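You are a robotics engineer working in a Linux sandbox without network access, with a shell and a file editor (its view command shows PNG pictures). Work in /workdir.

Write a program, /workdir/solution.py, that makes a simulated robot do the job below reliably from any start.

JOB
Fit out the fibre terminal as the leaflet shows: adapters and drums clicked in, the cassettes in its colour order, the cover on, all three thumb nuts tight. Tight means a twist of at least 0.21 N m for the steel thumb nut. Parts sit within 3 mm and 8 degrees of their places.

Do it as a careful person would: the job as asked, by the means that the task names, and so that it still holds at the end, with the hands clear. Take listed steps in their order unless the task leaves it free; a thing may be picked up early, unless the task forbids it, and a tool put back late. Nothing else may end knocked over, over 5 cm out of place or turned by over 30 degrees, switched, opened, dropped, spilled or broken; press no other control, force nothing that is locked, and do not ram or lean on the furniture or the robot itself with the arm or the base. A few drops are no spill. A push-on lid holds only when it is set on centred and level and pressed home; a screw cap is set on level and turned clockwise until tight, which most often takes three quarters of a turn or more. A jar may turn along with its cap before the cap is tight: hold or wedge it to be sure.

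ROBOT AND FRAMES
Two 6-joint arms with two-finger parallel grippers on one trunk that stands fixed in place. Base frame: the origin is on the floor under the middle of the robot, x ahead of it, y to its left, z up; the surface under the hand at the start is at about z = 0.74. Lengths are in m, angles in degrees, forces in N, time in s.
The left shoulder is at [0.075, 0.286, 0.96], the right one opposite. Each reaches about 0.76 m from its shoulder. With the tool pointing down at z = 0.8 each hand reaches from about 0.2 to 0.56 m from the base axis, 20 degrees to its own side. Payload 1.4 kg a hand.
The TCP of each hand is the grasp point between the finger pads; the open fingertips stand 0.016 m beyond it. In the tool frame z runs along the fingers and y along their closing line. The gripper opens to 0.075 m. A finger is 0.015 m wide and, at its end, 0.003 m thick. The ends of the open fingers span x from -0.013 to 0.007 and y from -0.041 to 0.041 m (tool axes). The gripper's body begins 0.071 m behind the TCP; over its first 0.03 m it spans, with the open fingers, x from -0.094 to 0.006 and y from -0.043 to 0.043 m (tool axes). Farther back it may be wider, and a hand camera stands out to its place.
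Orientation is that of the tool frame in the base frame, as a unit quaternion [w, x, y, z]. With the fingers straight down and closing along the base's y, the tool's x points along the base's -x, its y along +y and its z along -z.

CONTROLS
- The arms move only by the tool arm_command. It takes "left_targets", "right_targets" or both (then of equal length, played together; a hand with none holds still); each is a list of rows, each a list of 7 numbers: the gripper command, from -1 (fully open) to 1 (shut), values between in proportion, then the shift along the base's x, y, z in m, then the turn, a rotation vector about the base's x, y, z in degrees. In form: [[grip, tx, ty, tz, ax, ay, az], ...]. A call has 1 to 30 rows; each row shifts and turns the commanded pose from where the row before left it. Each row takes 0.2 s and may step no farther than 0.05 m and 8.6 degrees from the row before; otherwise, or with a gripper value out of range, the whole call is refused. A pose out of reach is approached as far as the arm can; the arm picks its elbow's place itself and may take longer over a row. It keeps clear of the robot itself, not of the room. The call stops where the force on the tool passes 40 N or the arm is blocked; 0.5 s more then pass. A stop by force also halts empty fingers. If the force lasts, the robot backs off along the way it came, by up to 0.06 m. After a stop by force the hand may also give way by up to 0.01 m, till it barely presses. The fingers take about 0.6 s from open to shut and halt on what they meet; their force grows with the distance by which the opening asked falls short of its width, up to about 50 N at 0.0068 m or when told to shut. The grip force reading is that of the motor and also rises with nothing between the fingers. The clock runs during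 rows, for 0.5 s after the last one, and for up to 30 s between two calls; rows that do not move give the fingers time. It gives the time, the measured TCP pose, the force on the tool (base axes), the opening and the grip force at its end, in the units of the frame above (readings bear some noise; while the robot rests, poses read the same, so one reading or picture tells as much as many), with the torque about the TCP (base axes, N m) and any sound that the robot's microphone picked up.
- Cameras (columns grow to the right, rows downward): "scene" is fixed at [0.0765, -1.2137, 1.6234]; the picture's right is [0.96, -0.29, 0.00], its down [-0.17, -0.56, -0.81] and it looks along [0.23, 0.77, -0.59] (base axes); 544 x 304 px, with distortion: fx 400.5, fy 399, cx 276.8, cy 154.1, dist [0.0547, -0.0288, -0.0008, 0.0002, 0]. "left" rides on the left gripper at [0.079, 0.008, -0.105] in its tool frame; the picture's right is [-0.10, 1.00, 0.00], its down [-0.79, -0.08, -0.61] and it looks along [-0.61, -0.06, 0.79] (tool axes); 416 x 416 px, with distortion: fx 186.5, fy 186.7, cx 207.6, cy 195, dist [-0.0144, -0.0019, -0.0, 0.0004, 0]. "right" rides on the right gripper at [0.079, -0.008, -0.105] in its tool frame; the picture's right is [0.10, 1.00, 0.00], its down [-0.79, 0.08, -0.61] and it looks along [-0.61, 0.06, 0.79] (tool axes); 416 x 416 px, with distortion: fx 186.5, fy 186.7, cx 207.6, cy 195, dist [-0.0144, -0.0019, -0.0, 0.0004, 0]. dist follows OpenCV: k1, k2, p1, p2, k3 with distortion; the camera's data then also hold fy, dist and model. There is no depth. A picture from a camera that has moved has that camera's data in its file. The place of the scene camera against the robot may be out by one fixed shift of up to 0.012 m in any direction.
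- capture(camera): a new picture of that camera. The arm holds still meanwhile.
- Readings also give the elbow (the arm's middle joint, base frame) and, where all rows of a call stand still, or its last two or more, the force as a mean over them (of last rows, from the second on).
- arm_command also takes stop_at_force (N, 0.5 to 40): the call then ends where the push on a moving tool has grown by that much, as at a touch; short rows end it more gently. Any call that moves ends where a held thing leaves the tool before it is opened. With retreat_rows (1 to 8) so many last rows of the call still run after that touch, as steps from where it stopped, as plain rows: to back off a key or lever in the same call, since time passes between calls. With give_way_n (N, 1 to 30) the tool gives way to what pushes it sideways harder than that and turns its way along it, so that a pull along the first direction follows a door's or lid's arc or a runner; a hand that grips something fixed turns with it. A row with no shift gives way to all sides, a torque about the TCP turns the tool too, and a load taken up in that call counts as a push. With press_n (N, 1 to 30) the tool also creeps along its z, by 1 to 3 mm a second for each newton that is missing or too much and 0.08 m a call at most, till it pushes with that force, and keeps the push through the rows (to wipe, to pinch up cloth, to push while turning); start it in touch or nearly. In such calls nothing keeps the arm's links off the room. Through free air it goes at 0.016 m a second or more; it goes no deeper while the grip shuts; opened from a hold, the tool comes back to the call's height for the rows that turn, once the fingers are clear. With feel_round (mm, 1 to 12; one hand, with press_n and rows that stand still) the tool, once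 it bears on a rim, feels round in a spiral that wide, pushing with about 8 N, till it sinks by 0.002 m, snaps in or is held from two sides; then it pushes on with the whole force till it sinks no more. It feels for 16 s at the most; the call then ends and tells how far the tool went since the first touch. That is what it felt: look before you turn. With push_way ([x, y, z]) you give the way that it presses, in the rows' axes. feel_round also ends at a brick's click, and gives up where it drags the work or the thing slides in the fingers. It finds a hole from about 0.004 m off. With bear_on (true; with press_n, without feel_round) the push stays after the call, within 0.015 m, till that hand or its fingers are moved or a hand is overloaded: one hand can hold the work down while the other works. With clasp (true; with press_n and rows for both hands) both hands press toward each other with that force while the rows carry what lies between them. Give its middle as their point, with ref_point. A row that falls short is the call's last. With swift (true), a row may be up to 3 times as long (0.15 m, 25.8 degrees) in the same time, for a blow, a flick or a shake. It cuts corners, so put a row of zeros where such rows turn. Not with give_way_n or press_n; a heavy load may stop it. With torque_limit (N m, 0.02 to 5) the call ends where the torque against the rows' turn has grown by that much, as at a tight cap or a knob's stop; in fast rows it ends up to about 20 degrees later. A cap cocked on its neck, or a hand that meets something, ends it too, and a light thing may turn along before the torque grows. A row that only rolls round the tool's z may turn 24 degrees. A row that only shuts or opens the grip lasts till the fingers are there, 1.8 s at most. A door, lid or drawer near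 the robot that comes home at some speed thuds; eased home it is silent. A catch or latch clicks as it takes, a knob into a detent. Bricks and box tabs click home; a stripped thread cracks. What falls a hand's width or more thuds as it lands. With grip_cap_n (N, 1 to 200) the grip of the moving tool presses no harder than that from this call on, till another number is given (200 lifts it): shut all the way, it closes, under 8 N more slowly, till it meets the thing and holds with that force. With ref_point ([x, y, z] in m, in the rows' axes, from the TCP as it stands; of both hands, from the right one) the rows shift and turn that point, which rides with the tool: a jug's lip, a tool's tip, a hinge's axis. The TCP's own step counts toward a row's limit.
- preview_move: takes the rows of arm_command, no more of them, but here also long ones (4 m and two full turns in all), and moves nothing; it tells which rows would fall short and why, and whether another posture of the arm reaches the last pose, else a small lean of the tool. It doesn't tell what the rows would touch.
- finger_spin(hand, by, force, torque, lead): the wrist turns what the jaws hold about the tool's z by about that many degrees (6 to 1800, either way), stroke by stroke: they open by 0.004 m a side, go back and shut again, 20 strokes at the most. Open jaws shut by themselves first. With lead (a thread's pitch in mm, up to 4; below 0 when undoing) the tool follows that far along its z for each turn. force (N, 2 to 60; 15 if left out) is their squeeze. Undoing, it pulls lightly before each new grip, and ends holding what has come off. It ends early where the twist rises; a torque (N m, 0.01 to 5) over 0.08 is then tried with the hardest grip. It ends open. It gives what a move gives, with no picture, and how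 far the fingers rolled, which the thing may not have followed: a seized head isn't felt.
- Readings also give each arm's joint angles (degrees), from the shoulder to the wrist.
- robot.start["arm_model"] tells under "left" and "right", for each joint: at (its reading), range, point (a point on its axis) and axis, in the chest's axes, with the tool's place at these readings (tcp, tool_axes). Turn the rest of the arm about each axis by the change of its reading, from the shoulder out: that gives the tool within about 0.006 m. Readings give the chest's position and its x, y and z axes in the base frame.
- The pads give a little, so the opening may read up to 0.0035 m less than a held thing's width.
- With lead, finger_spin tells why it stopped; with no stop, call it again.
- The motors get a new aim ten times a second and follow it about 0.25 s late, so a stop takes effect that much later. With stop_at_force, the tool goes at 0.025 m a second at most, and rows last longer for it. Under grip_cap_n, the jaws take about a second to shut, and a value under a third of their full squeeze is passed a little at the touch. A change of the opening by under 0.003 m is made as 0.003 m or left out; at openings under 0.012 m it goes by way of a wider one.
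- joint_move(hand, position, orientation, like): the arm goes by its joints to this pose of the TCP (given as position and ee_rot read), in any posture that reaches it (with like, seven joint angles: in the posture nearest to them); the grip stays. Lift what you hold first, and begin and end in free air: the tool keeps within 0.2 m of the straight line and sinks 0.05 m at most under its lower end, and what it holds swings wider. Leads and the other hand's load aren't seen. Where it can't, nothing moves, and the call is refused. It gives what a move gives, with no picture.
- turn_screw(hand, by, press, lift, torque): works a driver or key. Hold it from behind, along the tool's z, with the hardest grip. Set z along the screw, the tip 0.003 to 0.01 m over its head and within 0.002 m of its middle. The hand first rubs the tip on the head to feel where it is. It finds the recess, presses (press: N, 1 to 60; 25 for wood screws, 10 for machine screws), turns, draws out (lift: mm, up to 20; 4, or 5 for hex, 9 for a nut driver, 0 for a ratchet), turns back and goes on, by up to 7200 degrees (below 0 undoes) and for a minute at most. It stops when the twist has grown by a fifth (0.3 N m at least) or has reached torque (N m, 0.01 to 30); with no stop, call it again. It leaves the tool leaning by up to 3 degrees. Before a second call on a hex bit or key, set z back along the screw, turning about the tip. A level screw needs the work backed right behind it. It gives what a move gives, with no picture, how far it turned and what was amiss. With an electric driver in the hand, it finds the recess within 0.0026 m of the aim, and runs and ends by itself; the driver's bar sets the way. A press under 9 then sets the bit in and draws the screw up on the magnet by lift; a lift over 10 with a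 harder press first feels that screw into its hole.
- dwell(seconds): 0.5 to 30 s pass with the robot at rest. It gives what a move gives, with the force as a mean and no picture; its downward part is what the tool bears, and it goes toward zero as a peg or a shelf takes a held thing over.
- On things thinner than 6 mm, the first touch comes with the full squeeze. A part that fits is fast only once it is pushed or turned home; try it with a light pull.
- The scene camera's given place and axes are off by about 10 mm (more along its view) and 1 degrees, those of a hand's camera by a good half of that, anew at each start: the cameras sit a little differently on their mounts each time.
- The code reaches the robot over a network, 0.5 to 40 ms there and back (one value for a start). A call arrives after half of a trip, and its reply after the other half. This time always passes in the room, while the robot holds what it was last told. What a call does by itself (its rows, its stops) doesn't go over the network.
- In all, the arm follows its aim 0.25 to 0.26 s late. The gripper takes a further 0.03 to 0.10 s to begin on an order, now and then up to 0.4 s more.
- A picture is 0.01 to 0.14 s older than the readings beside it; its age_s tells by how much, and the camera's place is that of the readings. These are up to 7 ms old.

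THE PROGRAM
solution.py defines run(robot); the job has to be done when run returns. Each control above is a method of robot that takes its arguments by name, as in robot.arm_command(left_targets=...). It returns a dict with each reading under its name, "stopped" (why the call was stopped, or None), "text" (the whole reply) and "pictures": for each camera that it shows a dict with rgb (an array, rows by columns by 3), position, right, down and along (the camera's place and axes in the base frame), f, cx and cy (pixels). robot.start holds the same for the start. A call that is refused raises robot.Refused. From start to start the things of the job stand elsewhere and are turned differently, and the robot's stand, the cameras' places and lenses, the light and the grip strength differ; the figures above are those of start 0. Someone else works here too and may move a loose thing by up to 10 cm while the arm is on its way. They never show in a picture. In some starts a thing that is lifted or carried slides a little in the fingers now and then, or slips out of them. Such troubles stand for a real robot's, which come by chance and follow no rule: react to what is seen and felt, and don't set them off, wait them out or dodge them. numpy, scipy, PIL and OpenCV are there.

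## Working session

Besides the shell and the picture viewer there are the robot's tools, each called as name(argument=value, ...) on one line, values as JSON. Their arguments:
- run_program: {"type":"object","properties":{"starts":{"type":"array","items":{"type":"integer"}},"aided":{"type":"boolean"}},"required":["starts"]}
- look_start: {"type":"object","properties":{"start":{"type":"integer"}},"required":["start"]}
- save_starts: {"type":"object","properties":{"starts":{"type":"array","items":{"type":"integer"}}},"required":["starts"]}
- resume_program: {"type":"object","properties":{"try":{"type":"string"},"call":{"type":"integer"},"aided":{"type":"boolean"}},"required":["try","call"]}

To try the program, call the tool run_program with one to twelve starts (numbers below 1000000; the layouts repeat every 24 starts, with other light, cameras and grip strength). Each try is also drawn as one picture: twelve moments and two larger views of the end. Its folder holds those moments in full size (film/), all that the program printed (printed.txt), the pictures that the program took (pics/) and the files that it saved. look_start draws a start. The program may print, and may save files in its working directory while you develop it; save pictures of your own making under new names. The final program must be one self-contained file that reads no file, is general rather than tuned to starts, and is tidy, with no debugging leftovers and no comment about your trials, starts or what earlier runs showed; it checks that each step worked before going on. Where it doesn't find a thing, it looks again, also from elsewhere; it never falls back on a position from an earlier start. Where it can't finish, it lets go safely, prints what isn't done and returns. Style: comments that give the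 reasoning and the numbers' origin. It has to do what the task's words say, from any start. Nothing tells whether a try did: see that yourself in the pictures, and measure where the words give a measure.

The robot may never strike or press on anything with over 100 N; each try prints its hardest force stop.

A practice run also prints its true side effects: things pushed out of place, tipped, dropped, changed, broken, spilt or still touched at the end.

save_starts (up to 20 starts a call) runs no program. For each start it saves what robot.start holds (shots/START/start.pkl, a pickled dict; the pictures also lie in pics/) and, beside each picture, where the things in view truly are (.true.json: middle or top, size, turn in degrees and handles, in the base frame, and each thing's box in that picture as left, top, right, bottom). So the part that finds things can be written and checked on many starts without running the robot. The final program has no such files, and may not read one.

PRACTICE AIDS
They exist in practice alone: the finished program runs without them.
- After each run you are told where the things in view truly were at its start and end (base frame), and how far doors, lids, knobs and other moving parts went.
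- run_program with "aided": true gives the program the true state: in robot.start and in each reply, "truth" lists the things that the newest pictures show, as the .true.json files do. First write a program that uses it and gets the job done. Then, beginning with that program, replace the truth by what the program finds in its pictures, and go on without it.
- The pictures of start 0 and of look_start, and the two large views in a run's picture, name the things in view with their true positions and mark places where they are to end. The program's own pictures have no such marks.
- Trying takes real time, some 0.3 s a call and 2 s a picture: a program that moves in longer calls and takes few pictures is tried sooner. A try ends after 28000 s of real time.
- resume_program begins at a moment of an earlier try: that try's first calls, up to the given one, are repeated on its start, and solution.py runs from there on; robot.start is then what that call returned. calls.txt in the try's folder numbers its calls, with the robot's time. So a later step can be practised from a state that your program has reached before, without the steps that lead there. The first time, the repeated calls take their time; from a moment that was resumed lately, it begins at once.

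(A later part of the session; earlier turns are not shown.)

```bash
cd /workdir; cat src/f_bench.py
```

```text
# --------------------------------------------------------------- the bench

CROSSING = 112  # least height of a hand between places: the handle of the fitted cover is 90 high
FARTHEST = 800  # from a shoulder: the fingertips of a stretched arm get no farther over the table
SURE = 0.57  # true sightings of a part from close by score over 0.6, chance fits under 0.55


def misplaced(A, B):
    """How far the housing's corners lie apart at two poses, or at one and each of many."""
    return np.linalg.norm(apply(A, HOUSING.corners) - apply(B, HOUSING.corners), axis=-1).max(-1)


class Thing:
    """A part, at a pose on the bench or on its seat in the housing, or a fixture.

    The pose of a fallen part is an upright stand-in with the same middle and top.
    """

    def __init__(self, kind, pose, proven=False):
        self.kind, self.pose, self.seat = kind, pose, None
        self.proven = proven  # whether close pictures have left no doubt of it
        self.held = False
        self.former = []  # poses that it was moved away from
        self.lie = None  # of a fallen part: its true pose in the stand-in's axes
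        self.base = None  # what it has fallen onto, if not the table: the housing or the loose cover

    @property
    def ground(self):
        return 0.0 if not self.base else LID if self.base.kind is COVER else FLOOR

    @property
    def fallen(self):
        return self.lie is not None

    @property
    def place(self):
        """Its true pose, whichever way up it lies."""
        return self.pose @ self.lie if self.fallen else self.pose

    def gap(self, kind, poses):
        """Room in plan view between this thing and one of that kind at each pose, up to 80 mm."""
        room = np.minimum(self.kind.beyond(self.pose, poses[:, :3, 3]) - kind.radius, 80)
        near = room < 80
        inside = room[near] + kind.radius - kind.half.min()
        room[near] = np.minimum(kind.beyond(poses[near], apply(self.pose, self.kind.outline)).min(-1), inside)
        return np.minimum(room, 80)

    def hinders(self, kind, path, room):
        """Whether one of that kind comes nearer on its path than this room, and nearer than at its start."""
        gaps = self.gap(kind, path)
        return gaps.min() < min(room, gaps[0] - 2)


class Bench:
    """What is known of the work place, and how the cameras find it out."""

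    def __init__(self, robot):
        self.arms = [Arm(robot, name) for name in SHOULDERS]
        self.housing = Thing(HOUSING, flat(540, 0))  # only where to look first
        self.things = []
        self.mirages = []  # things that a closer look did not find
        self.tumbled = set()  # kinds of which the missing part may lie any way up
        self.fixtures = [Thing(TRUNK, np.eye(4))]
        self.strip = self.leaflet = self.table = None
        self.parked = set()
        self.surveys = 0

    @property
    def time(self):
        return max(arm.time for arm in self.arms)

    @property
    def loose(self):
        return [thing for thing in self.things if not (thing.seat or thing.held or thing.base)]

    @property
    def missing(self):
        return [kind for kind in KINDS if sum(thing.kind is kind for thing in self.things) < kind.count]

    @property
    def bases(self):
        """What a falling part may come to rest on."""
        return [self.housing] + [thing for thing in self.things if thing.kind is COVER and not thing.held]

    def set_housing(self, pose):
        for thing in self.things:
            if thing.seat or thing.base is self.housing:
                thing.pose = pose @ (thing.seat.pose if thing.seat else inverse(self.housing.pose) @ thing.pose)
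        self.housing.pose = pose

    def assign(self, seat, thing):
        seat.thing, seat.fast, seat.tries = thing, False, 0
        thing.seat, thing.pose = seat, self.housing.pose @ seat.pose

    def forget(self, thing):
        self.things.remove(thing)
        if thing.seat:
            thing.seat.thing, thing.seat.fast = None, False

    def obstacles(self, *but):
        return [t for t in [self.housing] + self.things + self.fixtures if t not in but and not t.held]

    def screens(self, *but):
        """Things that may hide others from a camera."""
        return [(t.kind.shape, t.place) for t in self.things if t not in but and not t.held and t.kind is not COVER]

    def on_table(self, kind, poses):
        """How far the footprint lies inside the table's edges at each pose."""
        corners = apply(poses, kind.outline if kind.round else kind.corners)[..., :2]
        return np.minimum(corners - self.table[0], self.table[1] - corners).min((-1, -2))

    def clearance(self, arm, poses, opening, obstacles, own=None, lean=0.04):
        """The least room round the hand at each pose, beyond a margin, up to 8 mm.

        The margin is 1.5 mm at the fingertips and grows with the distance from
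        them, for a tool that leans two degrees more than it should. If the hand comes
        for a part of its own, nothing else may be between the jaws or hide it from the camera;
        but to get at one that has fallen onto something, the fingers may even brush that.
        """
        points = hand_points(opening, arm.mount)
        solid = len(points)
        if own and not own.base:
            jaws = np.transpose(mesh((-5, 5), span(opening / 2, 4), [10]))
            points = np.vstack([points, jaws, np.linspace((0, 0, -8), arm.mount[:3, 3], 16)])
        margin = (-1.5 if own and own.base else 1.5) + lean * np.linalg.norm(points - TIP[:3, 3], axis=1)
        world = apply(poses, points)
        room = np.where(points[:, 2] < 0, world[..., 2], np.inf)
        for thing in obstacles:
            hull = thing.kind.hull
            if len(poses) and apart(poses, thing.pose).min() < hull.radius + 200:
                local = apply(inverse(thing.place), world)
                near = ((local > hull.low - 15) & (local < hull.high + 15)).all(-1)
                near[:, solid:] &= thing is not own
                room[near] = np.minimum(room[near], hull.distance(local[near]))
        return np.minimum((room - margin).min(1), 8)

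    # ---- moving a camera about

    def look(self, arm):
        return arm.look([(t.kind.hull if t.kind is COVER else t.kind.shape, t.place) for t in self.obstacles()])

    def travel(self, arm, goal, opening=None):
        """Take one hand to a pose, with the other out of its way."""
        for other in self.arms:
            if other is not arm:
                self.park(other)
        self.parked.discard(arm)
        # At the crossing height the leaflet has leant 40 mm back from its foot.
        fence = apply(self.leaflet.pose, LEAFLET.outline)[:, 0].min() + 20 if self.leaflet else np.inf
        arm.cross(goal, CROSSING, fence, opening)

    def park(self, arm):
        if arm not in self.parked:
            arm.cross(frame([270, 420 * arm.side, 230], pointing(25 * DEG * arm.side, 0)), CROSSING, np.inf)
            self.parked.add(arm)

    def vantages(self, arm, target, distances):
        """Poses that show the target from these distances, 16 degrees from the tool's z,
        in the half of the picture that the fingers leave free; also their tilts and rolls."""
        heading = np.arctan2(*(target - arm.shoulder)[1::-1])
        yaw, tilt, roll, distance = mesh(heading + span(30, 30) * DEG, np.arange(0, 41, 8) * DEG,
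                                         span(90, 30) * DEG, distances)
        R = pointing(yaw, tilt, roll)
        sight = arm.mount[:3, 3] + np.outer(distance, [-np.sin(16 * DEG), 0, np.cos(16 * DEG)])
        poses = frame(target - np.einsum("nij,nj->ni", R, sight), R)
        good = (arm.leeway(poses) > 5) & (poses[:, 2, 3] > CROSSING) & (poses[:, 1, 3] * arm.side > -170)
        good[good] = self.clearance(arm, raised(poses[good], -25), WIDEST, self.obstacles()) > 5
        return poses[good], tilt[good], roll[good]

    def look_at(self, arm, target, distance, turn=0.0):
        """A picture of the target from as steeply above as may be, with a roll near turn (degrees)."""
        poses, tilt, roll = self.vantages(arm, np.asarray(target, float), np.multiply(distance, [1, 1.2, 1.5, 1.9]))
        if not len(poses):
            raise Trouble(f"the {arm.name} camera cannot get a view")
        far = np.linalg.norm(poses[:, :3, 3] - target, axis=1)
        best = poses[np.argmin(tilt / DEG + 0.25 * abs(roll / DEG - turn) + 0.15 * far)]
        self.travel(arm, best, None if arm.thing else WIDEST)
        return self.look(arm)

    def nearest_arm(self, point):
        return min(self.arms, key=lambda arm: abs(arm.shoulder[1] - point[1]) + 80 * (arm in self.parked))

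    # ---- the housing, and the arms' errors

    @property
    def covered(self):
        return any(thing.seat and thing.kind is COVER for thing in self.things)

    def sight_housing(self, shot, reach, others=()):
        """The housing as this picture shows it near where it is expected, or None."""
        # The cover dims the housing's own edges, so under it the coloured parts are fitted too.
        # In milky reflections as few as 0.4 of all edges are then found, and 0.3 by chance.
        dimmed = 0.16 * (self.covered or any(thing.held and thing.kind is COVER for thing in self.things))
        inside = [thing for thing in self.things if dimmed and thing.seat and (thing.seat.fast or thing.kind is COVER)]
        shape = assembly(*(thing.seat for thing in inside))
        others = self.screens(*inside) + list(others)
        best = (None, 0)
        for reach in sorted({reach, 25}):
            pose, share = refind_housing(shot, self.housing.pose, reach, others, shape=shape)
            DEV.fit(shot, 'closed' if self.covered else 'housing', pose, share)  #dbg
            DEV('housing', DEV.six(step_to(self.housing.pose, pose)), share)  #dbg
            # A fit that barely moves the housing needs less evidence than one that does.
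            moved_by = misplaced(pose, self.housing.pose)
            level = not self.table or (abs(pose[2, 3]) < 12 and pose[2, 2] > np.cos(3 * DEG))
            merit = level * (share + dimmed - (0.54 if moved_by < 7 else 0.63))
            best = max(best, (pose, merit), key=lambda result: result[1])
            if merit > 0.14 + dimmed / 2:
                break
        return best[0]

    def seek_housing(self, arm):
        """Look for the housing from one place after another; the picture and its pose in it."""
        for dx, dy, turn in ((0, 0, 0), (0, 0, -60), (-70, 50, 30), (70, -50, -30), (-70, -70, 0), (70, 70, 60)):
            shot = self.look_at(arm, self.housing.pose[:3, 3] + [dx, dy, 0], 360, turn * arm.side)
            pose = self.sight_housing(shot, 25)
            pose = find_housing(shot) if pose is None else pose
            if pose is not None:
                self.set_housing(levelled(pose))
                return shot, pose
        raise Trouble("the housing is not to be seen")

    def calibrate(self):
        """Find each arm's joint offsets from views of the housing in very different postures."""
        sightings = []
        for arm in self.arms:
            shot = Shot(arm.robot.start["pictures"][arm.name], arm)
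            arm.balance = arm.balance * shot.white_balance()
            arm.find_fingers([shot])
        for arm in self.arms:
            shot, pose = self.seek_housing(arm)
            own = [(shot, inverse(shot.pose) @ pose)]
            poses = self.vantages(arm, self.housing.pose[:3, 3], (270, 350))[0]
            angles = backward(arm.shoulder, poses)[0] * [3, 2, 2, 1.5, 1.5, 0.5]  # by their usual ranges
            chosen = [np.linalg.norm(angles - angles.mean(0), axis=1).argmax()]
            while len(chosen) < 7:
                chosen.append(np.linalg.norm(angles[:, None] - angles[chosen], axis=2).min(1).argmax())
            for i in sorted(chosen, key=lambda i: angles[i, 5] * arm.side):
                self.fit_arms(sightings + own)
                self.travel(arm, poses[i])
                shot = self.look(arm)
                pose = self.sight_housing(shot, 25)
                pose = find_housing(shot) if pose is None else pose
                if pose is not None:
                    own.append((shot, inverse(shot.pose) @ pose))
            arm.find_fingers([shot for shot, _ in own])
            sightings += own
        self.fit_arms(sightings)

    def fit_arms(self, sightings):
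        """Joint offsets, camera leans and the housing's place that best explain the sightings.

        A sighting is good to about 1 mm and 0.25 degrees, and one far off counts for little.
        Offsets are expected within 3 degrees, a camera's lean about the fingertips within 0.4.
        """
        def unpack(x):
            for arm, part in zip(self.arms, x[3:].reshape(2, 9)):
                arm.offsets, arm.lean = part[:6], part[6:]
            return flat(*x[:3])

        def misses(x):
            housing = unpack(x)
            steps = [step_to(housing, shot.arm.true_pose(shot.q) @ shot.arm.mount @ seen) for shot, seen in sightings]
            steps = np.array(steps) / np.repeat([1, 0.25 * DEG], 3)
            size = (steps ** 2).mean(1, keepdims=True) / 6 + 1e-9
            steps *= np.sqrt(np.log1p(size) / size)
            return np.r_[steps.ravel(), x[3:] / np.tile(np.repeat([3, 0.4], [6, 3]) * DEG, 2)]

        x = np.concatenate([self.housing.pose[:2, 3], [yaw_of(self.housing.pose)]]
                           + [np.r_[arm.offsets, arm.lean] for arm in self.arms])
        result = least_squares(misses, x, x_scale=np.r_[100, 100, np.ones(19)], method="lm", xtol=1e-4, ftol=1e-4)
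        self.set_housing(unpack(result.x))
        DEV('fit_arms', len(sightings), result.x[:2], result.x[2:] / DEG, 'rms', np.sqrt((result.fun[:-18].reshape(-1, 6) ** 2).mean(1)))  #dbg

    # ---- the table and the loose parts

    def survey(self):
        """Pictures of the whole table. Each further survey takes them from other places."""
        x, y, turn = ((0, 0, 0), (-50, 70, 60), (50, -60, -60), (0, 110, -30))[self.surveys % 4]
        self.surveys += 1
        places = ((500, 130), (340, 130), (340, 400), (500, 400), (660, 400), (660, 130))
        return [self.look_at(arm, [a + x, (b + y) * arm.side, 0], 330, turn)
                for arm in sorted(self.arms, key=lambda arm: arm in self.parked) for a, b in places]

    def map_table(self, shots):
        """Find the table's edges, the dark strip and the leaflet, steep views counting most."""
        xs, ys = np.arange(150, 1000, 3), np.arange(-800, 800, 3)

        def level(z):
            return np.stack(np.broadcast_arrays(xs[:, None], ys, z), -1)

        def share(colour, z):
            grid, votes, weights = level(z), 0, 1e-4
            for shot in shots:
                way = shot.pose[:3, 3] - grid
                weight = shot.shows(grid) * (way[..., 2] / np.linalg.norm(way, axis=-1)) ** 8
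                votes = votes + weight * shot.sample(shot.pixels(grid), shot.colours[colour].astype(np.float32))
                weights = weights + weight
            return votes / weights

        bare = share("table", 0)
        front = xs[np.argmax(bare[:, abs(ys) < 450].mean(1) > 0.5)]
        sides = ys[bare[(xs > front) & (xs < front + 450)].mean(0) > 0.5]
        self.table = [[front, sides.min()], [front + 640, sides.max()]]
        # The strip lies along the front edge, and the leaflet stands at the back. Unlike
        # the black parts, the strip is narrow; and nowhere along it does the table show.
        depth = (xs[:, None] - front) * (ys > sides.min() + 20) * (ys < sides.max() - 20)
        depth = depth * (HOUSING.beyond(self.housing.pose, level(0)) > 15)
        flanks = np.roll(bare, 6, 0) * np.roll(bare, -6, 0)
        narrow = share("black", STRIP.height) * (0.3 + flanks) + 0.5 * share("green", 17) - 1.5 * bare
        narrow = np.where((depth > 30) & (depth < 130), narrow, -1)
        self.strip = Thing(STRIP, best_oblong(narrow, xs, ys, STRIP.half - [0, 2], (6, 12), 90 + span(4, 1)))
        taken = (1 - 2 * bare) * (depth > 390) * (depth < 640)
        self.leaflet = Thing(LEAFLET, best_oblong(taken, xs, ys, LEAFLET.half - [5, 0], (0, 20), -90 + span(12, 1.5)))
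        self.fixtures[1:] = [self.strip, self.leaflet]
        DEV('table', np.ravel(self.table), 'strip', DEV.xyw(self.strip.pose), 'leaflet', DEV.xyw(self.leaflet.pose))  #dbg

    def rests(self, kind, pose):
        """How a part at about this pose may be lying: as it is or, if it is an adapter,
        flat on the table, flat across the strip, or leaning on the strip's end."""
        along, across, _ = (inverse(self.strip.pose) @ pose)[:3, 3]
        past_end = abs(along) - STRIP.half[0]
        if kind not in (SINGLE, TWIN) or abs(across) > 20 or past_end > 25:
            return [pose]
        square = yaw_of(pose) + wrapped(yaw_of(self.strip.pose) - yaw_of(pose), np.pi)
        rests = [flat(*pose[:2, 3], yaw, STRIP.height) for yaw in (yaw_of(pose), square) if past_end < 10]
        if past_end > -15:
            outward = np.sign(along * np.cos(square - yaw_of(self.strip.pose)))
            rests += [flat(*pose[:2, 3], square, 6) @ frame(R=rot(1, outward * tilt * DEG)) for tilt in (16, 25)]
        return rests + [levelled(pose)] * bool(past_end > 0)

    def sight(self, shot, kind, pose, reach, others, akin=True):
        """A loose part's pose in a picture, within reach of a guess, and how sure that is (up to 1).

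        It is sought by its colours and, as glare may bleach them, then by its edges.
        """
        poses = around(pose, span(reach, max(2, reach / 10)), [0] if kind.round else span(reach / 2, 3))
        found = self.sight_at(shot, kind, best_painted(shot, kind, poses, others, akin)[0], others, akin)
        if found[1] < SURE and reach > 5:
            pose = poses[shot.scan(kind.shape, poses, others).argmax()]
            found = max(found, self.sight_at(shot, kind, pose, others, akin), key=lambda result: result[1])
        return found

    def sight_at(self, shot, kind, pose, others, akin):
        results = []
        for rest in self.rests(kind, pose):
            level = rest[2, 2] > np.cos(8 * DEG)
            rest = slid_along_view(shot, pose, step_to(pose, rest))
            turns = [0] if kind.round else span(min(8, 400 / kind.radius), 1.5)
            poses = around(rest, span(4, max(1, kind.radius / 80)), turns)
            found, share = shot.search(kind.shape, poses, STANDING if level else LEANING, others)
            match = paint_match(shot, kind, found[None], others, akin)[0][0]
            DEV.fit(shot, kind.name, found, share, f'm{match:.2f}')  #dbg
            # The fit may have drifted along the view, and a round part's turn means nothing.
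            found = slid_along_view(shot, found, np.r_[found[:3, :3].T @ UP * (rest - found)[2, 3], 0, 0, 0])
            found = frame(found[:3, 3], rest[:3, :3]) if kind.round else levelled(found, rest[2, 3]) if level else found
            # Edges and colours should agree, but very good edges will do alone. The cover's are faint.
            share += 0.15 * (kind is COVER)
            results.append((found, np.clip(match + 0.1, share - 0.3, share) + 0.05 * level))
        return max(results, key=lambda result: result[1])

    def take_stock(self, shots, least=0.0, close=False):
        """Add the parts that these pictures show, with at least this merit, and that are not yet known.

        A true part shows in most of the pictures that have its place in view, though up to
        30 mm elsewhere; steep views count most.
        """
        def weight(shot, pose):
            return (1 + (apart(shot.pose, pose) / shot.pose[2, 3]) ** 2) ** -2

        def namesakes(pose):
            near = [min(spots[shot], key=lambda s: apart(s[1], pose), default=None) for shot in shots]
            return [(shot, s) for shot, s in zip(shots, near) if s and apart(s[1], pose) < 30]

        def support(pose):
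            votes = {shot: match for shot, (match, _) in namesakes(pose)}
            views = [shot for shot in shots if shot in votes or paint_match(shot, kind, pose[None], screens)[1][0] > 1]
            weights = [weight(shot, pose) for shot in views]
            return np.average([votes.get(shot, 0) for shot in views] + [0], weights=weights + [0.1])

        def claim(pose):
            for shot, taken in namesakes(pose):
                spots[shot] = [s for s in spots[shot] if s is not taken]

        def trust(pose):
            return 0.6 ** sum(t.kind is kind and apart(t.pose, pose) < 20 for t in self.mirages)

        # Upside down, a small part has much the same colours, so it is left to a closer search.
        for kind in (kind for kind in self.missing if kind not in self.tumbled):
            known = [thing for thing in self.things if thing.kind is kind]
            screens = self.screens(*known) + [(HOUSING.shape, self.housing.pose)]
            spots = {shot: spot(shot, kind, 0, screens) for shot in shots}
            for thing in known:
                claim(thing.pose)
            found = []
            while len(found) < kind.count - len(known) + 2:
                rated = [(support(pose) * match ** 0.5 * trust(pose), weight(shot, pose), shot, pose)
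                         for shot in shots for match, pose in spots[shot] if self.is_vacant(kind, pose)]
                score, _, shot, pose = max(rated, key=lambda r: r[0] * r[1] ** 0.3, default=(0, 0, 0, 0))
                if score < 0.25:
                    break
                claim(pose)
                pose, sureness = self.sight(shot, kind, pose, 4, screens, akin=False)
                DEV.stock(kind, score, pose, sureness)  #dbg
                if sureness > max(0.42, least / score):
                    found.append((score * sureness, Thing(kind, pose, proven=close and sureness > 0.8)))
            for _, thing in sorted(found, key=lambda f: -f[0]):
                if kind in self.missing and self.is_vacant(kind, thing.pose):
                    self.things.append(thing)

    def is_vacant(self, kind, pose):
        """Whether a part could lie here: on the table, and not in something else."""
        others = [t for t in self.obstacles() if t is not self.strip or kind not in (SINGLE, TWIN)]
        return self.on_table(kind, pose) > -15 - kind.radius / 4 and all(
            t.gap(kind, pose[None])[0] > -7 - kind.radius / 8 and t.kind.beyond(t.pose, pose[:3, 3]) > 6
            for t in others)

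    # ---- fallen parts

    def clues(self, shots, kind, but=None):
        """The first picture that shows the housing places it, and the others are brought into agreement."""
        sightings = [(shot, self.sight_housing(shot, 15))
                     for shot in shots if shot.shows(self.housing.pose[None, :3, 3])[0]]
        for i, (shot, pose) in enumerate(sighting for sighting in sightings if sighting[1] is not None):
            self.set_housing(self.housing.pose if i else levelled(pose))
            shot.pose, shot.tool = self.housing.pose @ inverse(pose) @ [shot.pose, shot.tool]
        return [Clues(shot, kind, self.obstacles(but)) for shot in shots]

    def suspects(self, clues, place, reach, count):
        """Points within reach of a place where a fallen part may be, the likeliest first."""
        kind = clues[0].kind
        points = np.transpose(mesh(span(reach, 4), span(reach, 4), (8, 16, 26, 38, 52, 68, 84))) + place
        points = points[((points[:, :2] > self.table[0]) & (points[:, :2] < self.table[1])).all(1)]
        points = points[np.min([apart(frame(points), frame(arm.shoulder)) for arm in self.arms], 0) < FARTHEST]
        low, high = np.transpose(resting_heights(self.bases, points))
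        points = points[(points[:, 2] > low) & (points[:, 2] < high + 15)]
        points = points[LEAFLET.beyond(self.leaflet.pose, points) > -20]
        votes, views = np.sum([clue.votes(points) for clue in clues], 0)
        scores, found = votes / (views + 1) - points[:, 2] / 1500, []
        for mirage in (thing for thing in self.mirages if thing.kind is kind and thing.fallen):
            scores[apart(frame(points), mirage.pose) < 15] *= 0.6
        while len(found) < count and scores.max(initial=0) > 0.1:
            found.append(points[scores.argmax()])
            DEV('suspect', found[-1], scores.max())  #dbg
            scores[np.linalg.norm((points - found[-1]) * [1, 1, 0.4], axis=1) < 8 + kind.radius] = 0
        return found

    def hunt(self, kind, place, shots):
        """The pose of a fallen part in pictures of a place from three sides, or None.

        Steel hardly stands out from the housing, but round parts are quick to try at many places.
        True finds are more than 0.5 sure in the two better pictures, chance fits less.
        """
        clues = self.clues(shots, kind)
        points = self.suspects(clues, place, 140, 14 if kind.round else 3)
        # A chance fit may outdo the true one at first sight, so the likeliest point gets a second trial alone.
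        for tried in (points, points[:1])[:len(points)]:
            pose = best_lie(clues, tried, all_attitudes(kind), max(6, 0.4 * kind.radius), self.bases)
            DEV('lie', kind.name, DEV.xyw(pose), [round(float(clue.sureness(pose)), 2) for clue in clues])  #dbg
            if np.mean(sorted(clue.sureness(pose) for clue in clues)[1:]) > 0.5:
                return pose
        return None

    def sight_fallen(self, shot, thing, reach):
        """Like sight, for the stand-in of a fallen part."""
        clue, = self.clues([shot], thing.kind, thing)
        lie, offsets = thing.place, span(reach - 4, 10)
        middle = apply(lie, thing.kind.middle)
        pose = best_lie([clue], middle + patch(offsets, offsets, 0), [lie[:3, :3]], 6, self.bases)
        return moved(thing.pose, apply(pose, thing.kind.middle) - middle), clue.sureness(pose) + 0.12
```

```bash
cd /workdir; grep -n "turns" src/*.py | grep -v "turns\b.*pointing" | head -20; sed -n 150,400p src/d_vision.py
```

```text
src/a_base.py:131:def around(pose, shifts, turns):
src/a_base.py:133:    x, y, yaw = mesh(shifts, shifts, np.multiply(turns, DEG))
src/c_parts.py:10:THREAD = 6.6  # turns of a nut on its stud, with a pitch of 1 mm
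src/c_parts.py:211:        self.turns = THREAD  # that a nut may still need
src/d_vision.py:346:        turns = [0] if kind.round else span(175, 7) if kind is COVER else span(85, 15)
src/d_vision.py:348:        poses = around(flat(xs[i], ys[j], 0, z), span(max(3 * step, 11), step), turns) @ frame(-middle * [1, 1, 0])
src/f_bench.py:350:            turns = [0] if kind.round else span(min(8, 400 / kind.radius), 1.5)
src/f_bench.py:351:            poses = around(rest, span(4, max(1, kind.radius / 80)), turns)
src/g_hands.py:321:        """Push down with 3 N while a sideways force goes round twice and the part turns a
src/g_hands.py:445:        seat.turns = THREAD
src/g_hands.py:498:        for _ in range(int(seat.turns * 2 * np.pi / np.ptp(headings)) + 1):
src/g_hands.py:500:            seat.turns = max(seat.turns - np.ptp(headings) / (2 * np.pi), 0.5)
src/h_plan.py:34:    The part is let go at another tilt, which turns it towards upright; from there it has
src/h_plan.py:44:    tips = (FINGERTIPS @ turns.transpose(0, 2, 1))[..., 2].min(1)
src/h_plan.py:48:    least = tips - ((hand @ turns.transpose(0, 2, 1))[..., 2] - margin).min(1)
src/h_plan.py:60:            lean = np.arccos(np.clip(turns[:, 2] @ part[:3, 2], -1, 1)) / DEG
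src/h_plan.py:61:            hang = np.maximum(tips - (apply(part, kind.skin[0]) @ turns[:, 2].T).min(0), 0)
src/h_plan.py:419:                    # A pull or push through the middle turns the housing least against the pads.
            back = inverse(pose)
            seen[seen] = ~shape.hides(apply(back, self.pose[:3, 3]), apply(back, points[seen]), 0.3)
        return seen

    def visible(self, shape, pose, others=()):
        edges = shape.edges(apply(inverse(pose), self.pose[:3, 3]))
        seen = self.shows(apply(pose, edges[0]), others)
        return [part[seen] for part in edges]

    def normals(self, pose, points, ways):
        """Pixels of edge points, the edges' normals there, and pixels per mm along them."""
        uv = self.pixels(apply(pose, points))
        along = self.pixels(apply(pose, points + ways)) - uv
        scale = np.linalg.norm(along, axis=-1) + 1e-9
        return uv, along[..., ::-1] * [-1, 1] / scale[..., None], scale

    def measure(self, pose, points, ways, runs, radius):
        """For each edge point: how far the picture's edge lies off it (pixels), the weight
        of that finding, and how the point moves across its edge with a step of the pose."""
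        uv, normal, scale = self.normals(pose, points, ways)
        offsets = span(radius + 0.5, 0.5)
        profile = self.sample(uv[:, None] + normal[:, None] * offsets[:, None])
        slope, offsets = profile[:, 2:] - profile[:, :-2], offsets[1:-1]
        # Averaging with the neighbours on the same edge brings out faint edges.
        joined = (runs[1:] == runs[:-1]).astype(np.float32)
        total = slope.copy()
        total[1:] += slope[:-1] * joined[:, None, None]
        total[:-1] += slope[1:] * joined[:, None, None]
        g = np.sqrt((total ** 2).mean(2)) / (1 + np.r_[0, joined] + np.r_[joined, 0])[:, None]
        peak = (g[:, 1:-1] >= g[:, :-2]) & (g[:, 1:-1] > np.maximum(g[:, 2:], 2))
        appeal = peak * np.sqrt(g[:, 1:-1]) * np.exp(-0.5 * (offsets[1:-1] / (0.6 * radius)) ** 2)
        best, row, found = appeal.argmax(1) + 1, np.arange(len(g)), peak.any(1)
        a, b, c = g[row, best - 1], g[row, best], g[row, best + 1]
        off = found * (offsets[best] + 0.25 * (a - c) / np.minimum(a - 2 * b + c, -1e-6))
        weight = found * np.minimum(b / 20, 1) * np.minimum(scale, 1)
        relative = inverse(self.pose) @ pose
        local = apply(relative, points)
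        pull = normal * self.focal / local[:, 2:]
        pull = np.c_[pull, -(pull * local[:, :2]).sum(1) / local[:, 2]] @ relative[:3, :3]
        return off, weight, np.c_[pull, np.cross(points, pull)]

    def fit(self, shape, pose, spread, radii=(3, 2, 2, 1.5), others=()):
        """The pose near the given one that lays the shape's edges on the picture's, and the
        share of its edge points that then lie within 0.8 pixel of one.

        The spread is six numbers in the shape's axes, or six steps that are each as likely.
        """
        anchor, spread = pose, np.diag(spread) if np.ndim(spread) == 1 else np.array(spread)
        prior = np.linalg.inv(spread.T @ spread)
        for i, radius in enumerate(radii):
            if i % 3 == 0:
                edges = self.visible(shape, pose, others)
            if len(edges[0]) < 12:
                return pose, 0.0
            off, weight, J = self.measure(pose, *edges, radius)
            step, back = np.zeros(6), prior @ step_to(pose, anchor)
            for width in (0.6, 0.25, 0.2, 0.2):
                w = weight / (1 + ((off - J @ step) / (radius * width)) ** 2) ** 1.5
                step = np.linalg.solve(J.T @ (J * w[:, None]) + prior, J.T @ (w * off) + back)
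            pose = nudged(pose, step)
        return pose, float(np.mean((abs(off - J @ step) < 0.8) & (weight > 0)))

    def scan(self, shape, poses, others=(), most=160):
        """How well the shape's edges agree with the picture at each of many similar poses."""
        points, ways, _ = self.visible(shape, poses[len(poses) // 2], others)
        if len(points) < 12:
            return np.zeros(len(poses))
        thinned = slice(None, None, len(points) // most + 1)
        uv, normal, _ = self.normals(poses, points[thinned], ways[thinned])
        u, v = np.moveaxis(np.clip(np.rint(uv), 0, self.size - 1).astype(int), -1, 0)
        return (self.grain[v, u] * (normal[..., 0] - 1j * normal[..., 1]) ** 2).real.mean(-1)

    def search(self, shape, poses, spread, others=(), tries=3, radii=(3, 2, 2, 1.5)):
        """Fit from the most promising of many poses; the best result and its share of edges."""
        scores = self.scan(shape, poses, others)
        corners = self.pixels(apply(poses, [shape.low, shape.high])).reshape(len(poses), -1)
        results = []
        for _ in range(tries):
            i = scores.argmax()
            results.append(self.fit(shape, poses[i], spread, radii, others))
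            scores[abs(corners - corners[i]).max(1) < 3] = -1
        return max(results, key=lambda result: result[1])


def best_oblong(field, xs, ys, half, border, yaws):
    """Pose of the oblong that holds most of a field (+1 to -1 on a level grid) and
    has least of it in a border, between the given distances, round it."""
    reach = span(np.hypot(*half) + border[1], xs[1] - xs[0])
    grid = np.stack(np.broadcast_arrays(reach[:, None], reach, 0), -1)
    found = []
    for yaw in np.multiply(yaws, DEG):
        beyond = (abs(grid @ rot(2, yaw))[..., :2] - half).max(-1)
        inside, outside = beyond < 0, (beyond > border[0]) & (beyond < border[1])
        kernel = inside / inside.sum() - 0.7 * outside / outside.sum()
        score = cv2.filter2D(field.astype(np.float32), -1, kernel.astype(np.float32), borderType=cv2.BORDER_CONSTANT)
        i, j = np.unravel_index(score.argmax(), score.shape)
        found.append((score[i, j], xs[i], ys[j], yaw))
    return flat(*max(found)[1:])


def find_housing(shot):
    """The housing's pose in a picture from above, or None.

    It is sought as a pale, colourless oblong on the blue table; the fit of its
    inner ribs and pins then tells it from the leaflet and shows how it is turned.
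    """
    xs, ys = np.arange(200, 900, 6), np.arange(-500, 500, 6)
    view, seen = shot.plan_view(xs, ys, 15)
    blueness = (view[..., 2] - view[..., 0]) / (view.mean(-1) + 10)
    pale = (blueness < np.percentile(blueness[seen], 75) / 3) & (view.min(-1) > 90)
    pale &= np.hypot(xs[:, None] - shot.pose[0, 3], ys - shot.pose[1, 3]) < 1.3 * shot.pose[2, 3] + 150
    field = np.where(pale, 1, -1) * seen * (xs[:, None] < 800)
    guess = best_oblong(field, xs, ys, HOUSING.half, (5, 25), range(0, 180, 6))
    results = [(guess, 0)]

    def attempt(pose, reach, tries):
        if results[0][1] < 0.75:
            results.append(refind_housing(shot, pose, reach, tries=tries))
            results.sort(key=lambda result: -result[1])

    # The oblong may be 50 mm off where the picture cuts a part of the housing away.
    for shift in sorted(patch(span(45, 45), span(45, 45), 0), key=np.linalg.norm):
        for quarter in range(4):
            attempt(moved(guess, shift) @ flat(0, 0, quarter * 90 * DEG), 25, 2)
    # Before calibration the table may seem tipped by 6 degrees and 25 mm too high or low.
    doubts = [sign * size * np.eye(6)[i] for i, size in ((2, 15), (3, 5 * DEG), (4, 5 * DEG)) for sign in (1, -1)]
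    for (pose, _), doubt in itertools.product(results[:6], doubts):
        attempt(slid_along_view(shot, pose, doubt), 10, 1)
    pose, share = results[0]
    DEV.fit(shot, 'housing', pose, share, 'find')  #dbg
    return pose if share > 0.7 else None


def slid_along_view(shot, pose, step):
    """The pose after a step, put back on its line of sight."""
    eye, changed = shot.pose[:3, 3], nudged(pose, step)
    sight = pose[:3, 3] - eye
    return frame(eye + sight * (changed[2, 3] - eye[2]) / sight[2], changed[:3, :3])


def refind_housing(shot, guess, reach, others=(), tries=3, shape=HOUSING.shape):
    """Fit the housing within reach (mm) and reach / 4 degrees of a guess, however it is tipped."""
    poses = around(guess, span(reach, 2.5), span(reach / 4, 1.5))
    return shot.search(shape, poses, UNKNOWN, others, tries, (6, 5, 4, 3, 2, 2, 1.5))


def paint_match(shot, kind, poses, others=(), akin=False):
    """How well the kind's colours lie at each pose, up to 1, and how much of it would be in view (1 is ample).

    Its marks should show their colours, and a border round the first should not.
    """
    def hits(colour, points):
        points = apply(poses, points)
        seen = shot.shows(points, others)
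        u, v = np.moveaxis(np.rint(shot.pixels(points) * seen[..., None]).astype(int), -1, 0)
        return np.array([shot.colours[AKIN.get(colour, colour) if akin else colour][v, u] & seen, seen])

    def share(hit, seen):
        return hit.sum(1) / np.maximum(seen.sum(1), 1), seen.mean(1)

    colour, points = kind.marks[0]
    ways = circle(24) if kind.round else circle(24) / abs(circle(24)).max(1, keepdims=True)
    border = (points.mean(0) + ways * (np.ptp(points, axis=0) / 2 + 7)) * [1, 1, 0]
    top, foot = (hits(colour, border + (LID if kind is COVER else z) * UP) for z in (kind.height, 0))
    # On the camera's side the part's flank shows, so there the border lies at its foot.
    # From close by it is less clear which side that is, and both heights have to agree.
    middle = apply(poses, [points.mean(0)])
    facing = ((apply(poses, border) - middle) * (shot.pose[:3, 3] - middle))[..., :2].sum(-1) > 0
    spill, border_seen = share(*(top & foot if akin else np.where(facing, foot, top)))
    shares, seen = np.array([share(*hits(colour, points)) for colour, points in kind.marks]).transpose(1, 0, 2)
    in_view = np.min([seen.min(0) / 0.5, seen[0] / 0.8, border_seen / 0.6], 0)
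    return (shares[0] + shares.mean(0)) / 2 - 2 * spill, in_view


def best_painted(shot, kind, poses, others=(), akin=False):
    """The middle one of the poses at which the kind's colours lie best, and its match."""
    match = paint_match(shot, kind, poses, others, akin)[0]
    best = np.flatnonzero(match > match.max() - 0.03)
    corners = apply(poses[best], kind.corners).reshape(len(best), -1)
    i = best[np.linalg.norm(corners - corners.mean(0), axis=1).argmin()]
    return poses[i], match[i]


def spot(shot, kind, z, others=()):
    """Poses at the height z where the picture shows the kind's colours, with their matches."""
    colour, points = kind.marks[0]
    middle = points.mean(0)
    size = np.sqrt(np.prod(np.ptp(points[:, :2], axis=0) + 4))
    reach = span(max(1.3 * shot.pose[2, 3], 280), 2)
    xs, ys = (shot.pose[i, 3] + reach for i in (0, 1))
    grid = np.stack(np.broadcast_arrays(xs[:, None], ys, z + middle[2]), -1)
    mask = shot.sample(shot.pixels(grid), shot.colours[colour].astype(np.float32)) * shot.shows(grid)
    blobs = cv2.GaussianBlur(mask, (0, 0), size / 7) - 0.8 * cv2.GaussianBlur(mask, (0, 0), size / 3.5)
    peaks = np.argwhere((blobs == cv2.dilate(blobs, np.ones((9, 9)))) & (blobs > 0.2))
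    found = []
    for i, j in sorted(peaks, key=lambda peak: -blobs[tuple(peak)])[:2 * kind.count + 8 + 40 * shot.reddened]:
        turns = [0] if kind.round else span(175, 7) if kind is COVER else span(85, 15)
        step = max(3, size / 10)
        poses = around(flat(xs[i], ys[j], 0, z), span(max(3 * step, 11), step), turns) @ frame(-middle * [1, 1, 0])
        pose, match = best_painted(shot, kind, poses)
        if match > 0.2:
            poses = around(pose, span(step, step / 3), [0] if kind.round else span(12, 3))
            pose = best_painted(shot, kind, poses)[0]
            match, seen = (value[0] for value in paint_match(shot, kind, pose[None], others))
            # What is half hidden, as behind the housing, has to match better.
            found += [(match, pose)] if match > (0.35 if seen > 1 else 0.6 if seen > 0.55 else 1) else []
    found.sort(key=lambda spot: -spot[0])
    return [spot for i, spot in enumerate(found) if all(apart(spot[1], p) > 1.4 * kind.radius for _, p in found[:i])]


# ------------------------------------------------------------ fallen parts

class Clues:
    """What a picture shows of a part that may lie any way up, once the known things are discounted."""

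    def __init__(self, shot, kind, known):
        self.shot, self.kind = shot, kind
        self.points, self.normals, colours = kind.skin
        names, self.coats = np.unique([AKIN.get(colour, colour) for colour in colours], return_inverse=True)
        self.paint = np.array([np.where(shot.colours[name], 1.0, -1.0) * ~shot.fingers for name in names])
        fresh = (self.paint > 0) & (names != "plain")[:, None, None]
        lines, taken = np.zeros((2, *shot.fingers.shape), np.uint8)
        for thing in known:
            outline = np.zeros_like(taken)
            corners = np.clip(shot.pixels(apply(thing.place, thing.kind.corners)), -2000, 2000)
            cv2.fillConvexPoly(outline, cv2.convexHull(corners.astype(np.int32)), 1)
            if not thing.seat and thing.kind not in (HOUSING, COVER):  # its place is less well known
                outline = cv2.dilate(outline, np.ones((9, 9)))
            colours = {*thing.kind.skin[2], *(("light", "yellow") if thing.kind is COVER else ())}
            fresh[np.isin(names, [AKIN.get(colour, colour) for colour in colours])] &= outline == 0
            if thing.kind in (HOUSING, COVER):
                edges = apply(thing.pose, shot.visible(thing.kind.shape, thing.pose)[0])
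                u, v = shot.pixels(edges).round().astype(int).T
                lines[v, u] = 1
            else:
                taken |= outline
        self.fresh = fresh.any(0)
        # The shade along a wall is a broad slope, which taking off the neighbourhood's mean does away with.
        real, imaginary = (cv2.GaussianBlur(part, (0, 0), 3) for part in (shot.grain.real, shot.grain.imag))
        grain = shot.grain - real - 1j * imaginary
        self.grain = 1.3 * grain * (1 - cv2.dilate(lines, np.ones((3, 3))))
        odd = 1.5 * abs(grain) ** 2 * (1 - cv2.dilate(lines | taken | shot.fingers, np.ones((5, 5))))
        own = cv2.dilate((self.paint[names != "plain"] > 0).any(0).astype(np.uint8), np.ones((3, 3)))
        self.hint = (odd * own + self.fresh).astype(np.float32)
        self.screens = [(thing.kind.shape, thing.place) for thing in known if thing.kind is not COVER]
        self.size = np.prod(np.ptp(self.points, axis=0)) ** (1 / 3)

    def keep_to(self, low, high):
        """Leave out the hints of all lines of sight that pass by this oblong on the table."""
        shot, (v, u) = self.shot, np.indices(self.hint.shape)
        rays = np.dstack([(np.dstack([u, v]) - shot.centre) / shot.focal, np.ones_like(u)]) @ shot.pose[:3, :3].T
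```

```bash
cd /workdir; cat dev/ux.py; cat /tmp/t3.py; cat /tmp/t1.py; sed -n 1,149p src/d_vision.py
```

```text
"offline replay of a run without logs: j=cal(run); j.seek(call); perception then gets the logged pictures in turn"
from lib import *; import lib,glob,os,json,pickle,io,sys,mock
from u import *; from ba2 import overlay
class End(BaseException): pass
class Replay(Job):
    def __init__(s,run):
        d=f'/workdir/runs/{run}'; s.run=run
        P=sorted((int(os.path.basename(f).split('_')[0]),f) for f in glob.glob(d+'/pics/*t.png'))[2:]
        L=[l.split() for l in open(d+'/calls.txt') if l[0].isdigit()]; C=[(int(l[0]),float(l[1])) for l in L if l[3]=='capture']
        s.P=[(c,t,f) for (c,t),(_,f) in zip(C,P)]; s.i=0; s.open=75.
        super().__init__(mock.Rb); s.nominal={a.name:a.bracket for a in s.arms}
        class R: start=dict(pictures={n:s.pic(f'{d}/pics/000_{n}.png') for n in SHOULDERS})
        for a in s.arms: a.robot=R; s.pose_arm(a,R.start['pictures'][a.name])
    def pic(s,f): return dict(json.load(open(f[:-3]+'json')),rgb=cv2.imread(f)[...,::-1])
    def pose_arm(s,a,p):
        R=Rotation.from_matrix(np.transpose([p[k] for k in('right','down','along')])).as_matrix()
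        a.q=backward(a.shoulder,frame(np.multiply(p['position'],1e3)-TABLE,R)@inverse(s.nominal[a.name]))[0]; a.opening=s.open
    def seek(s,call): s.i=next(i for i,p in enumerate(s.P) if p[0]>=call)
    def travel(s,arm,goal,opening=None): s.want=goal; s.parked=set(s.arms)-{arm}
    def park(s,a): pass
    def look(s,arm=None):
        c,t,f=s.P[s.i]; s.i+=1; a=next(a for a in s.arms if a.name in os.path.basename(f)); p=s.pic(f); s.pose_arm(a,p); DEV.n,DEV.clock=c,t
        if arm is not None and (a is not arm or apart(a.tool,s.want)>25): DEV('DIVERGED',a.name,DEV.xyw(a.tool),DEV.xyw(s.want))
        shot=Shot(p,a,[(t.kind.hull if t.kind is COVER else t.kind.shape,t.place) for t in s.obstacles()]); shot.call=c; return shot
    def at(s,call,opening=75.): s.seek(call); s.open=opening; r=s.look(); s.open=75.; return r
    def fill(s,H,upto):
        "all seats before the named one are done"
        s.housing.pose=H; s.things=[]
        for seat in sum(s.steps,[]):
            if seat.name==upto: break
            s.things.append(Thing(seat.kind,np.eye(4))); s.assign(seat,s.things[-1]); seat.fast=True
def cal(run):
    j=Replay(run); f=f'/tmp/cal_{run}.pkl'; K={k.name:k for k in KINDS}
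    if not os.path.exists(f):
        o,DEV.f=DEV.f,io.StringIO(); j.get_bearings(); print('diverged',DEV.f.getvalue().count('DIVERGED')); DEV.f=o
        pickle.dump(dict(i=j.i,sv=j.surveys,H=j.housing.pose,table=j.table,strip=j.strip.pose,leaflet=j.leaflet.pose,things=[(t.kind.name,t.pose) for t in j.things],arms=[{k:getattr(a,k) for k in('offsets','lean','bracket','balance','table_colour')} for a in j.arms]),open(f,'wb'))
    d=pickle.load(open(f,'rb')); j.i,j.surveys,j.housing.pose,j.table=d['i'],d['sv'],d['H'],d['table']; j.strip=Thing(STRIP,d['strip']); j.leaflet=Thing(LEAFLET,d['leaflet']); j.fixtures[1:]=[j.strip,j.leaflet]
    j.things=[Thing(K[n],p) for n,p in d['things']]
    for a,v in zip(j.arms,d['arms']): vars(a).update(v)
    return j
def show(shot,items,k=2,crop=420,text=''):
    im=overlay(shot,[(kind.shape,T) for kind,T in items],k,crop if crop<416*k else None,rad=.7); cv2.putText(im,f'{shot.call} {text}',(3,14),0,.45,(255,255,0),1,cv2.LINE_AA); return im
if __name__=='__main__':
    for r in sys.argv[1:]:
        j=cal(r); print(r,DEV.xyw(j.housing.pose),np.ravel(j.table),DEV.xyw(j.strip.pose),[k.name for k in j.missing],[(a.offsets/DEG).round(1) for a in j.arms])
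from ux import *
import sys,time,io
j=cal('034_start403'); DEV.f=sys.stdout
ims=[]
for c in (92,136,177,217,260,264,287,291,275):
    s=j.at(c,52. if c!=275 else 75.)
    if c==260: j.things=[t for t in j.things if t.kind not in (SINGLE,TWIN) or t.pose[1,3]>300]
    out=[]
    for d in (0,-28,28):
        g=j.strip.pose@frame([d,0,0]); p,su=j.sight(s,STRIP,g,14,j.screens()); out.append((p,su)); print(c,d,DEV.xyw(p),round(su,2))
    ims.append(show(s,[(STRIP,max(out,key=lambda o:o[1])[0])],1,900))
save('a',grid(ims,5))
from ux import *
import sys,time,io
j=cal('034_start400'); DEV.f=io.StringIO()
j.fill(flat(477,98,-88*DEG),'left cover nut'); sh=assembly(*[t.seat for t in j.things])
for c in (1627,1715,1718,1730,1696,1654):
  s=j.at(c,40. if c==1627 else 75.)
  best=max(((refind_housing(s,flat(x,y,w*DEG),25,shape=sh)) for x in (455,495) for y in (80,120) for w in (-92,-84)),key=lambda r:r[1]); print(c,DEV.xyw(best[0]),round(best[1],2))
  if c==1627: H=best[0]
for c in (1654,1687,1734,1743):
  j.fill(levelled(H),'left cover nut'); st=j.steps[-1][1]; j.things.append(Thing(NUT,np.eye(4))); j.assign(st,j.things[-1]); st.fast=True; j.steps[-1][0].thing=None; j.steps[-1][0].fast=False
  j.tumbled={NUT}; DEV.f=io.StringIO()
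  j.seek(c); s=j.look(); d=s.tool[:3,:3]@[-np.sin(16*DEG),0,np.cos(16*DEG)]; e=s.pose[:3,3]; place=e-d*e[2]/d[2]
  j.seek(c); j.look_for(NUT,place); print(c,place.round(),*[l[17:] for l in DEV.f.getvalue().splitlines() if 'susp' not in l],[ (t.kind.name,DEV.xyw(t.pose)) for t in j.things if not t.seat],sep='\n   ')


# ---------------------------------------------------------------- pictures

# Spreads (mm, radians) of what is known about a pose before a picture is fitted.
UNKNOWN = np.array([50, 50, 50, 0.3, 0.3, 0.3])
STANDING = np.array([50, 50, 1.0, 0.004, 0.004, 1.0])
LEANING = np.array([50, 50, 1.0, 0.15, 0.15, 1.0])
TABLE_COLOUR = np.array([160.0, 183, 190])  # in white light
# What will do to know a part again from close by, where the hand shades it and steel mirrors the hand.
AKIN = dict(orange="warm", brown="warm", yellow="warm", steel="grey")


class Shot:
    """One picture of a hand camera, with the state of its arm and the known things that hide the table."""

    def __init__(self, picture, arm, clutter=()):
        self.clutter = clutter
        self.rgb = np.ascontiguousarray(picture["rgb"])
        self.size = np.array(self.rgb.shape[1::-1])
        self.focal = np.array([picture["f"], picture["fy"]])
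        self.centre = np.array([picture["cx"], picture["cy"]])
        self.lens = np.array(picture["dist"], float)
        self.arm, self.q, self.opening = arm, arm.q.copy(), arm.opening
        self.refresh()

    def refresh(self):
        """Work out the camera's place anew, from what is now known about the arm."""
        self.tool = self.arm.true_pose(self.q)
        self.pose = self.tool @ self.arm.mount
        self._fingers = self._grain = self._image = self._colours = None

    @property
    def reddened(self):
        """Whether the camera's cast makes the red run over even on the table."""
        return self.arm.balance[0] < 0.65

    @property
    def image(self):
        if self._image is None:
            # A channel that has run over may be as bright as the others.
            image = (self.rgb * self.arm.balance).astype(np.float32)
            full = np.repeat(image.max(2, keepdims=True), 3, 2)
            if self.reddened:  # red then follows from the other two, as it does for the table and for yellow
                step = cv2.GaussianBlur(image[..., 1] - image[..., 2], (0, 0), 1)
                full[..., 0] = np.maximum(image[..., 0], image[..., 1] + np.minimum(0.6 * step, 3.3 * step))
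            self._image = cv2.GaussianBlur(np.where(self.rgb > 250, full, image), (0, 0), 0.6)
        return self._image

    def ground(self):
        """Logarithms of the colours on the near part of the table, where no known thing hides it."""
        points = patch(np.arange(300, 760, 8), span(560, 8), 0)
        points = points[np.linalg.norm(points - self.pose[:3, 3], axis=1) < 2 * self.pose[2, 3]]
        u, v = self.pixels(points[self.shows(points, self.clutter)]).astype(int).T
        return np.log(self.image[v, u] + 10)

    def white_balance(self):
        """Gains that undo the camera's colour cast. The table is the bluest of the large surfaces."""
        light = self.ground()
        light = light[light[:, 1] > np.median(light[:, 1]) - 0.4]
        order = np.argsort(light[:, 2] - light[:, 0])
        table = np.median(light[order[int(0.65 * len(order)):int(0.9 * len(order))]], 0)
        # Where the table's red runs over, its shaded parts tell how much that is.
        r, g, b = (np.log(np.exp(light) - 9) - np.log(np.exp(table) - 9)).T
        shaded = (abs(b - g) < 0.04) & (r < -0.03)
        if np.exp(table[0]) > 258 and shaded.any():
            table[0] += np.median((r - g)[shaded])
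        gains = (TABLE_COLOUR - 10) / (np.exp(table) - 10)
        return gains / gains.prod() ** (1 / 3)

    @property
    def fingers(self):
        """Mask of the pixels that the hand itself takes up."""
        if self._fingers is None:
            mask = np.zeros(self.rgb.shape[:2], np.uint8)
            for piece in hand_pieces(self.opening):
                corners = np.clip(self.pixels(apply(self.tool, piece)), -2000, 2000)
                cv2.fillConvexPoly(mask, cv2.convexHull((corners * 8).astype(np.int32)), 1, shift=3)
            self._fingers = cv2.dilate(mask, np.ones((3, 3))) > 0
        return self._fingers

    @property
    def grain(self):
        """Edge normals as complex numbers of twice their angle, of size near 1 at a clear edge."""
        if self._grain is None:
            gx, gy = (cv2.Sobel(self.image, -1, *d, scale=1 / 8) for d in ((1, 0), (0, 1)))
            xx, yy, xy = (cv2.GaussianBlur(g.mean(2), (0, 0), 0.5) for g in (gx * gx, gy * gy, gx * gy))
            faint = 4.0  # grey levels a pixel; the grain of a bare surface stays below it
            self._grain = (xx - yy + 2j * xy) / (xx + yy + faint ** 2) * ~self.fingers
        return self._grain

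    @property
    def colours(self):
        """Masks of the colours, judged against the blue of the table to undo cast and exposure.

        The limits part the clusters that the parts' pixels form, from full glare to shade.
        """
        if self._colours is None:
            light, ground = np.log(self.image + 10), self.ground()
            r, g, b = ground.T
            table = ground[(b - r > 0.06) & (b - r < 0.35) & (abs(2 * g - r - b - 0.09) < 0.1) & (g > 4.4)]
            if len(table) > 150:
                self.arm.table_colour = np.median(table[table[:, 1] >= np.percentile(table[:, 1], 40)], 0)
            r, g, b = np.moveaxis(light - self.arm.table_colour, -1, 0)
            cool, lime, bright = b - r, g - (r + b) / 2, (r + g + b) / 3
            warm = cool < -0.32
            green = ~warm & (lime > 0.09 + 0.3 * np.maximum(cool, 0))
            blue = ~green & (cool > 0.03) & ((lime < 0.12 * cool - 0.045) | (cool > 0.5))
            R, G, B = np.moveaxis(np.exp(light - self.arm.table_colour) * TABLE_COLOUR, -1, 0)
            yellow = warm & (G - B > 0.62 * (R - B)) & (bright > 0.1 + 0.6 * cool)
            red, dull = (cool < -0.38) & ~yellow, bright < 0.45 * cool - 0.03
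            plain = ~green & ~blue & (cool > -0.38)
            either = self.reddened & warm & (self.rgb[..., 0] > 250)  # without their red, these look like yellow
            self._colours = dict(
                green=green | either, blue=blue, yellow=yellow, orange=red & ~dull | either, brown=red & dull,
                black=plain & (bright < np.where(cool < -0.06, -0.28, -0.6)),
                pale=plain & ~yellow & (cool < -0.09) & (bright > -0.28),
                table=plain & (cool > -0.08) & (bright > -0.45))
            self._colours.update(steel=self._colours["pale"], warm=warm, plain=plain, grey=plain & (cool < -0.07),
                                 light=plain & (cool < -0.07) & (bright > -0.6))
        return self._colours

    def pixels(self, points):
        local = (points - self.pose[:3, 3]) @ self.pose[:3, :3]
        depth = np.maximum(local[..., 2], 1.0)
        x, y = local[..., 0] / depth, local[..., 1] / depth
        r = np.minimum(x * x + y * y, 4)
        k1, k2, p1, p2 = self.lens[:4]
        gain = 1 + k1 * r + k2 * r * r
        u = x * gain + 2 * p1 * x * y + p2 * (r + 2 * x * x)
        v = y * gain + 2 * p2 * x * y + p1 * (r + 2 * y * y)
        return np.stack([u, v], -1) * self.focal + self.centre

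    def plan_view(self, xs, ys, z):
        """The picture laid on a level grid, and where the grid is in free view."""
        points = np.stack(np.broadcast_arrays(xs[:, None], ys, z), -1)
        return self.sample(self.pixels(points)), self.shows(points)

    def sample(self, uv, image=None):
        return cv2.remap(self.image if image is None else image, uv.astype(np.float32), None,
                         cv2.INTER_CUBIC, borderMode=cv2.BORDER_REPLICATE)

    def shows(self, points, others=()):
        """Which points are in the picture and hidden neither by the hand nor by other things."""
        uv = self.pixels(points)
        seen = (uv > 2).all(-1) & (uv < self.size - 3).all(-1)
        u, v = np.rint(uv[seen]).astype(int).T
        seen[seen] = ~self.fingers[v, u]
        for shape, pose in others:
```

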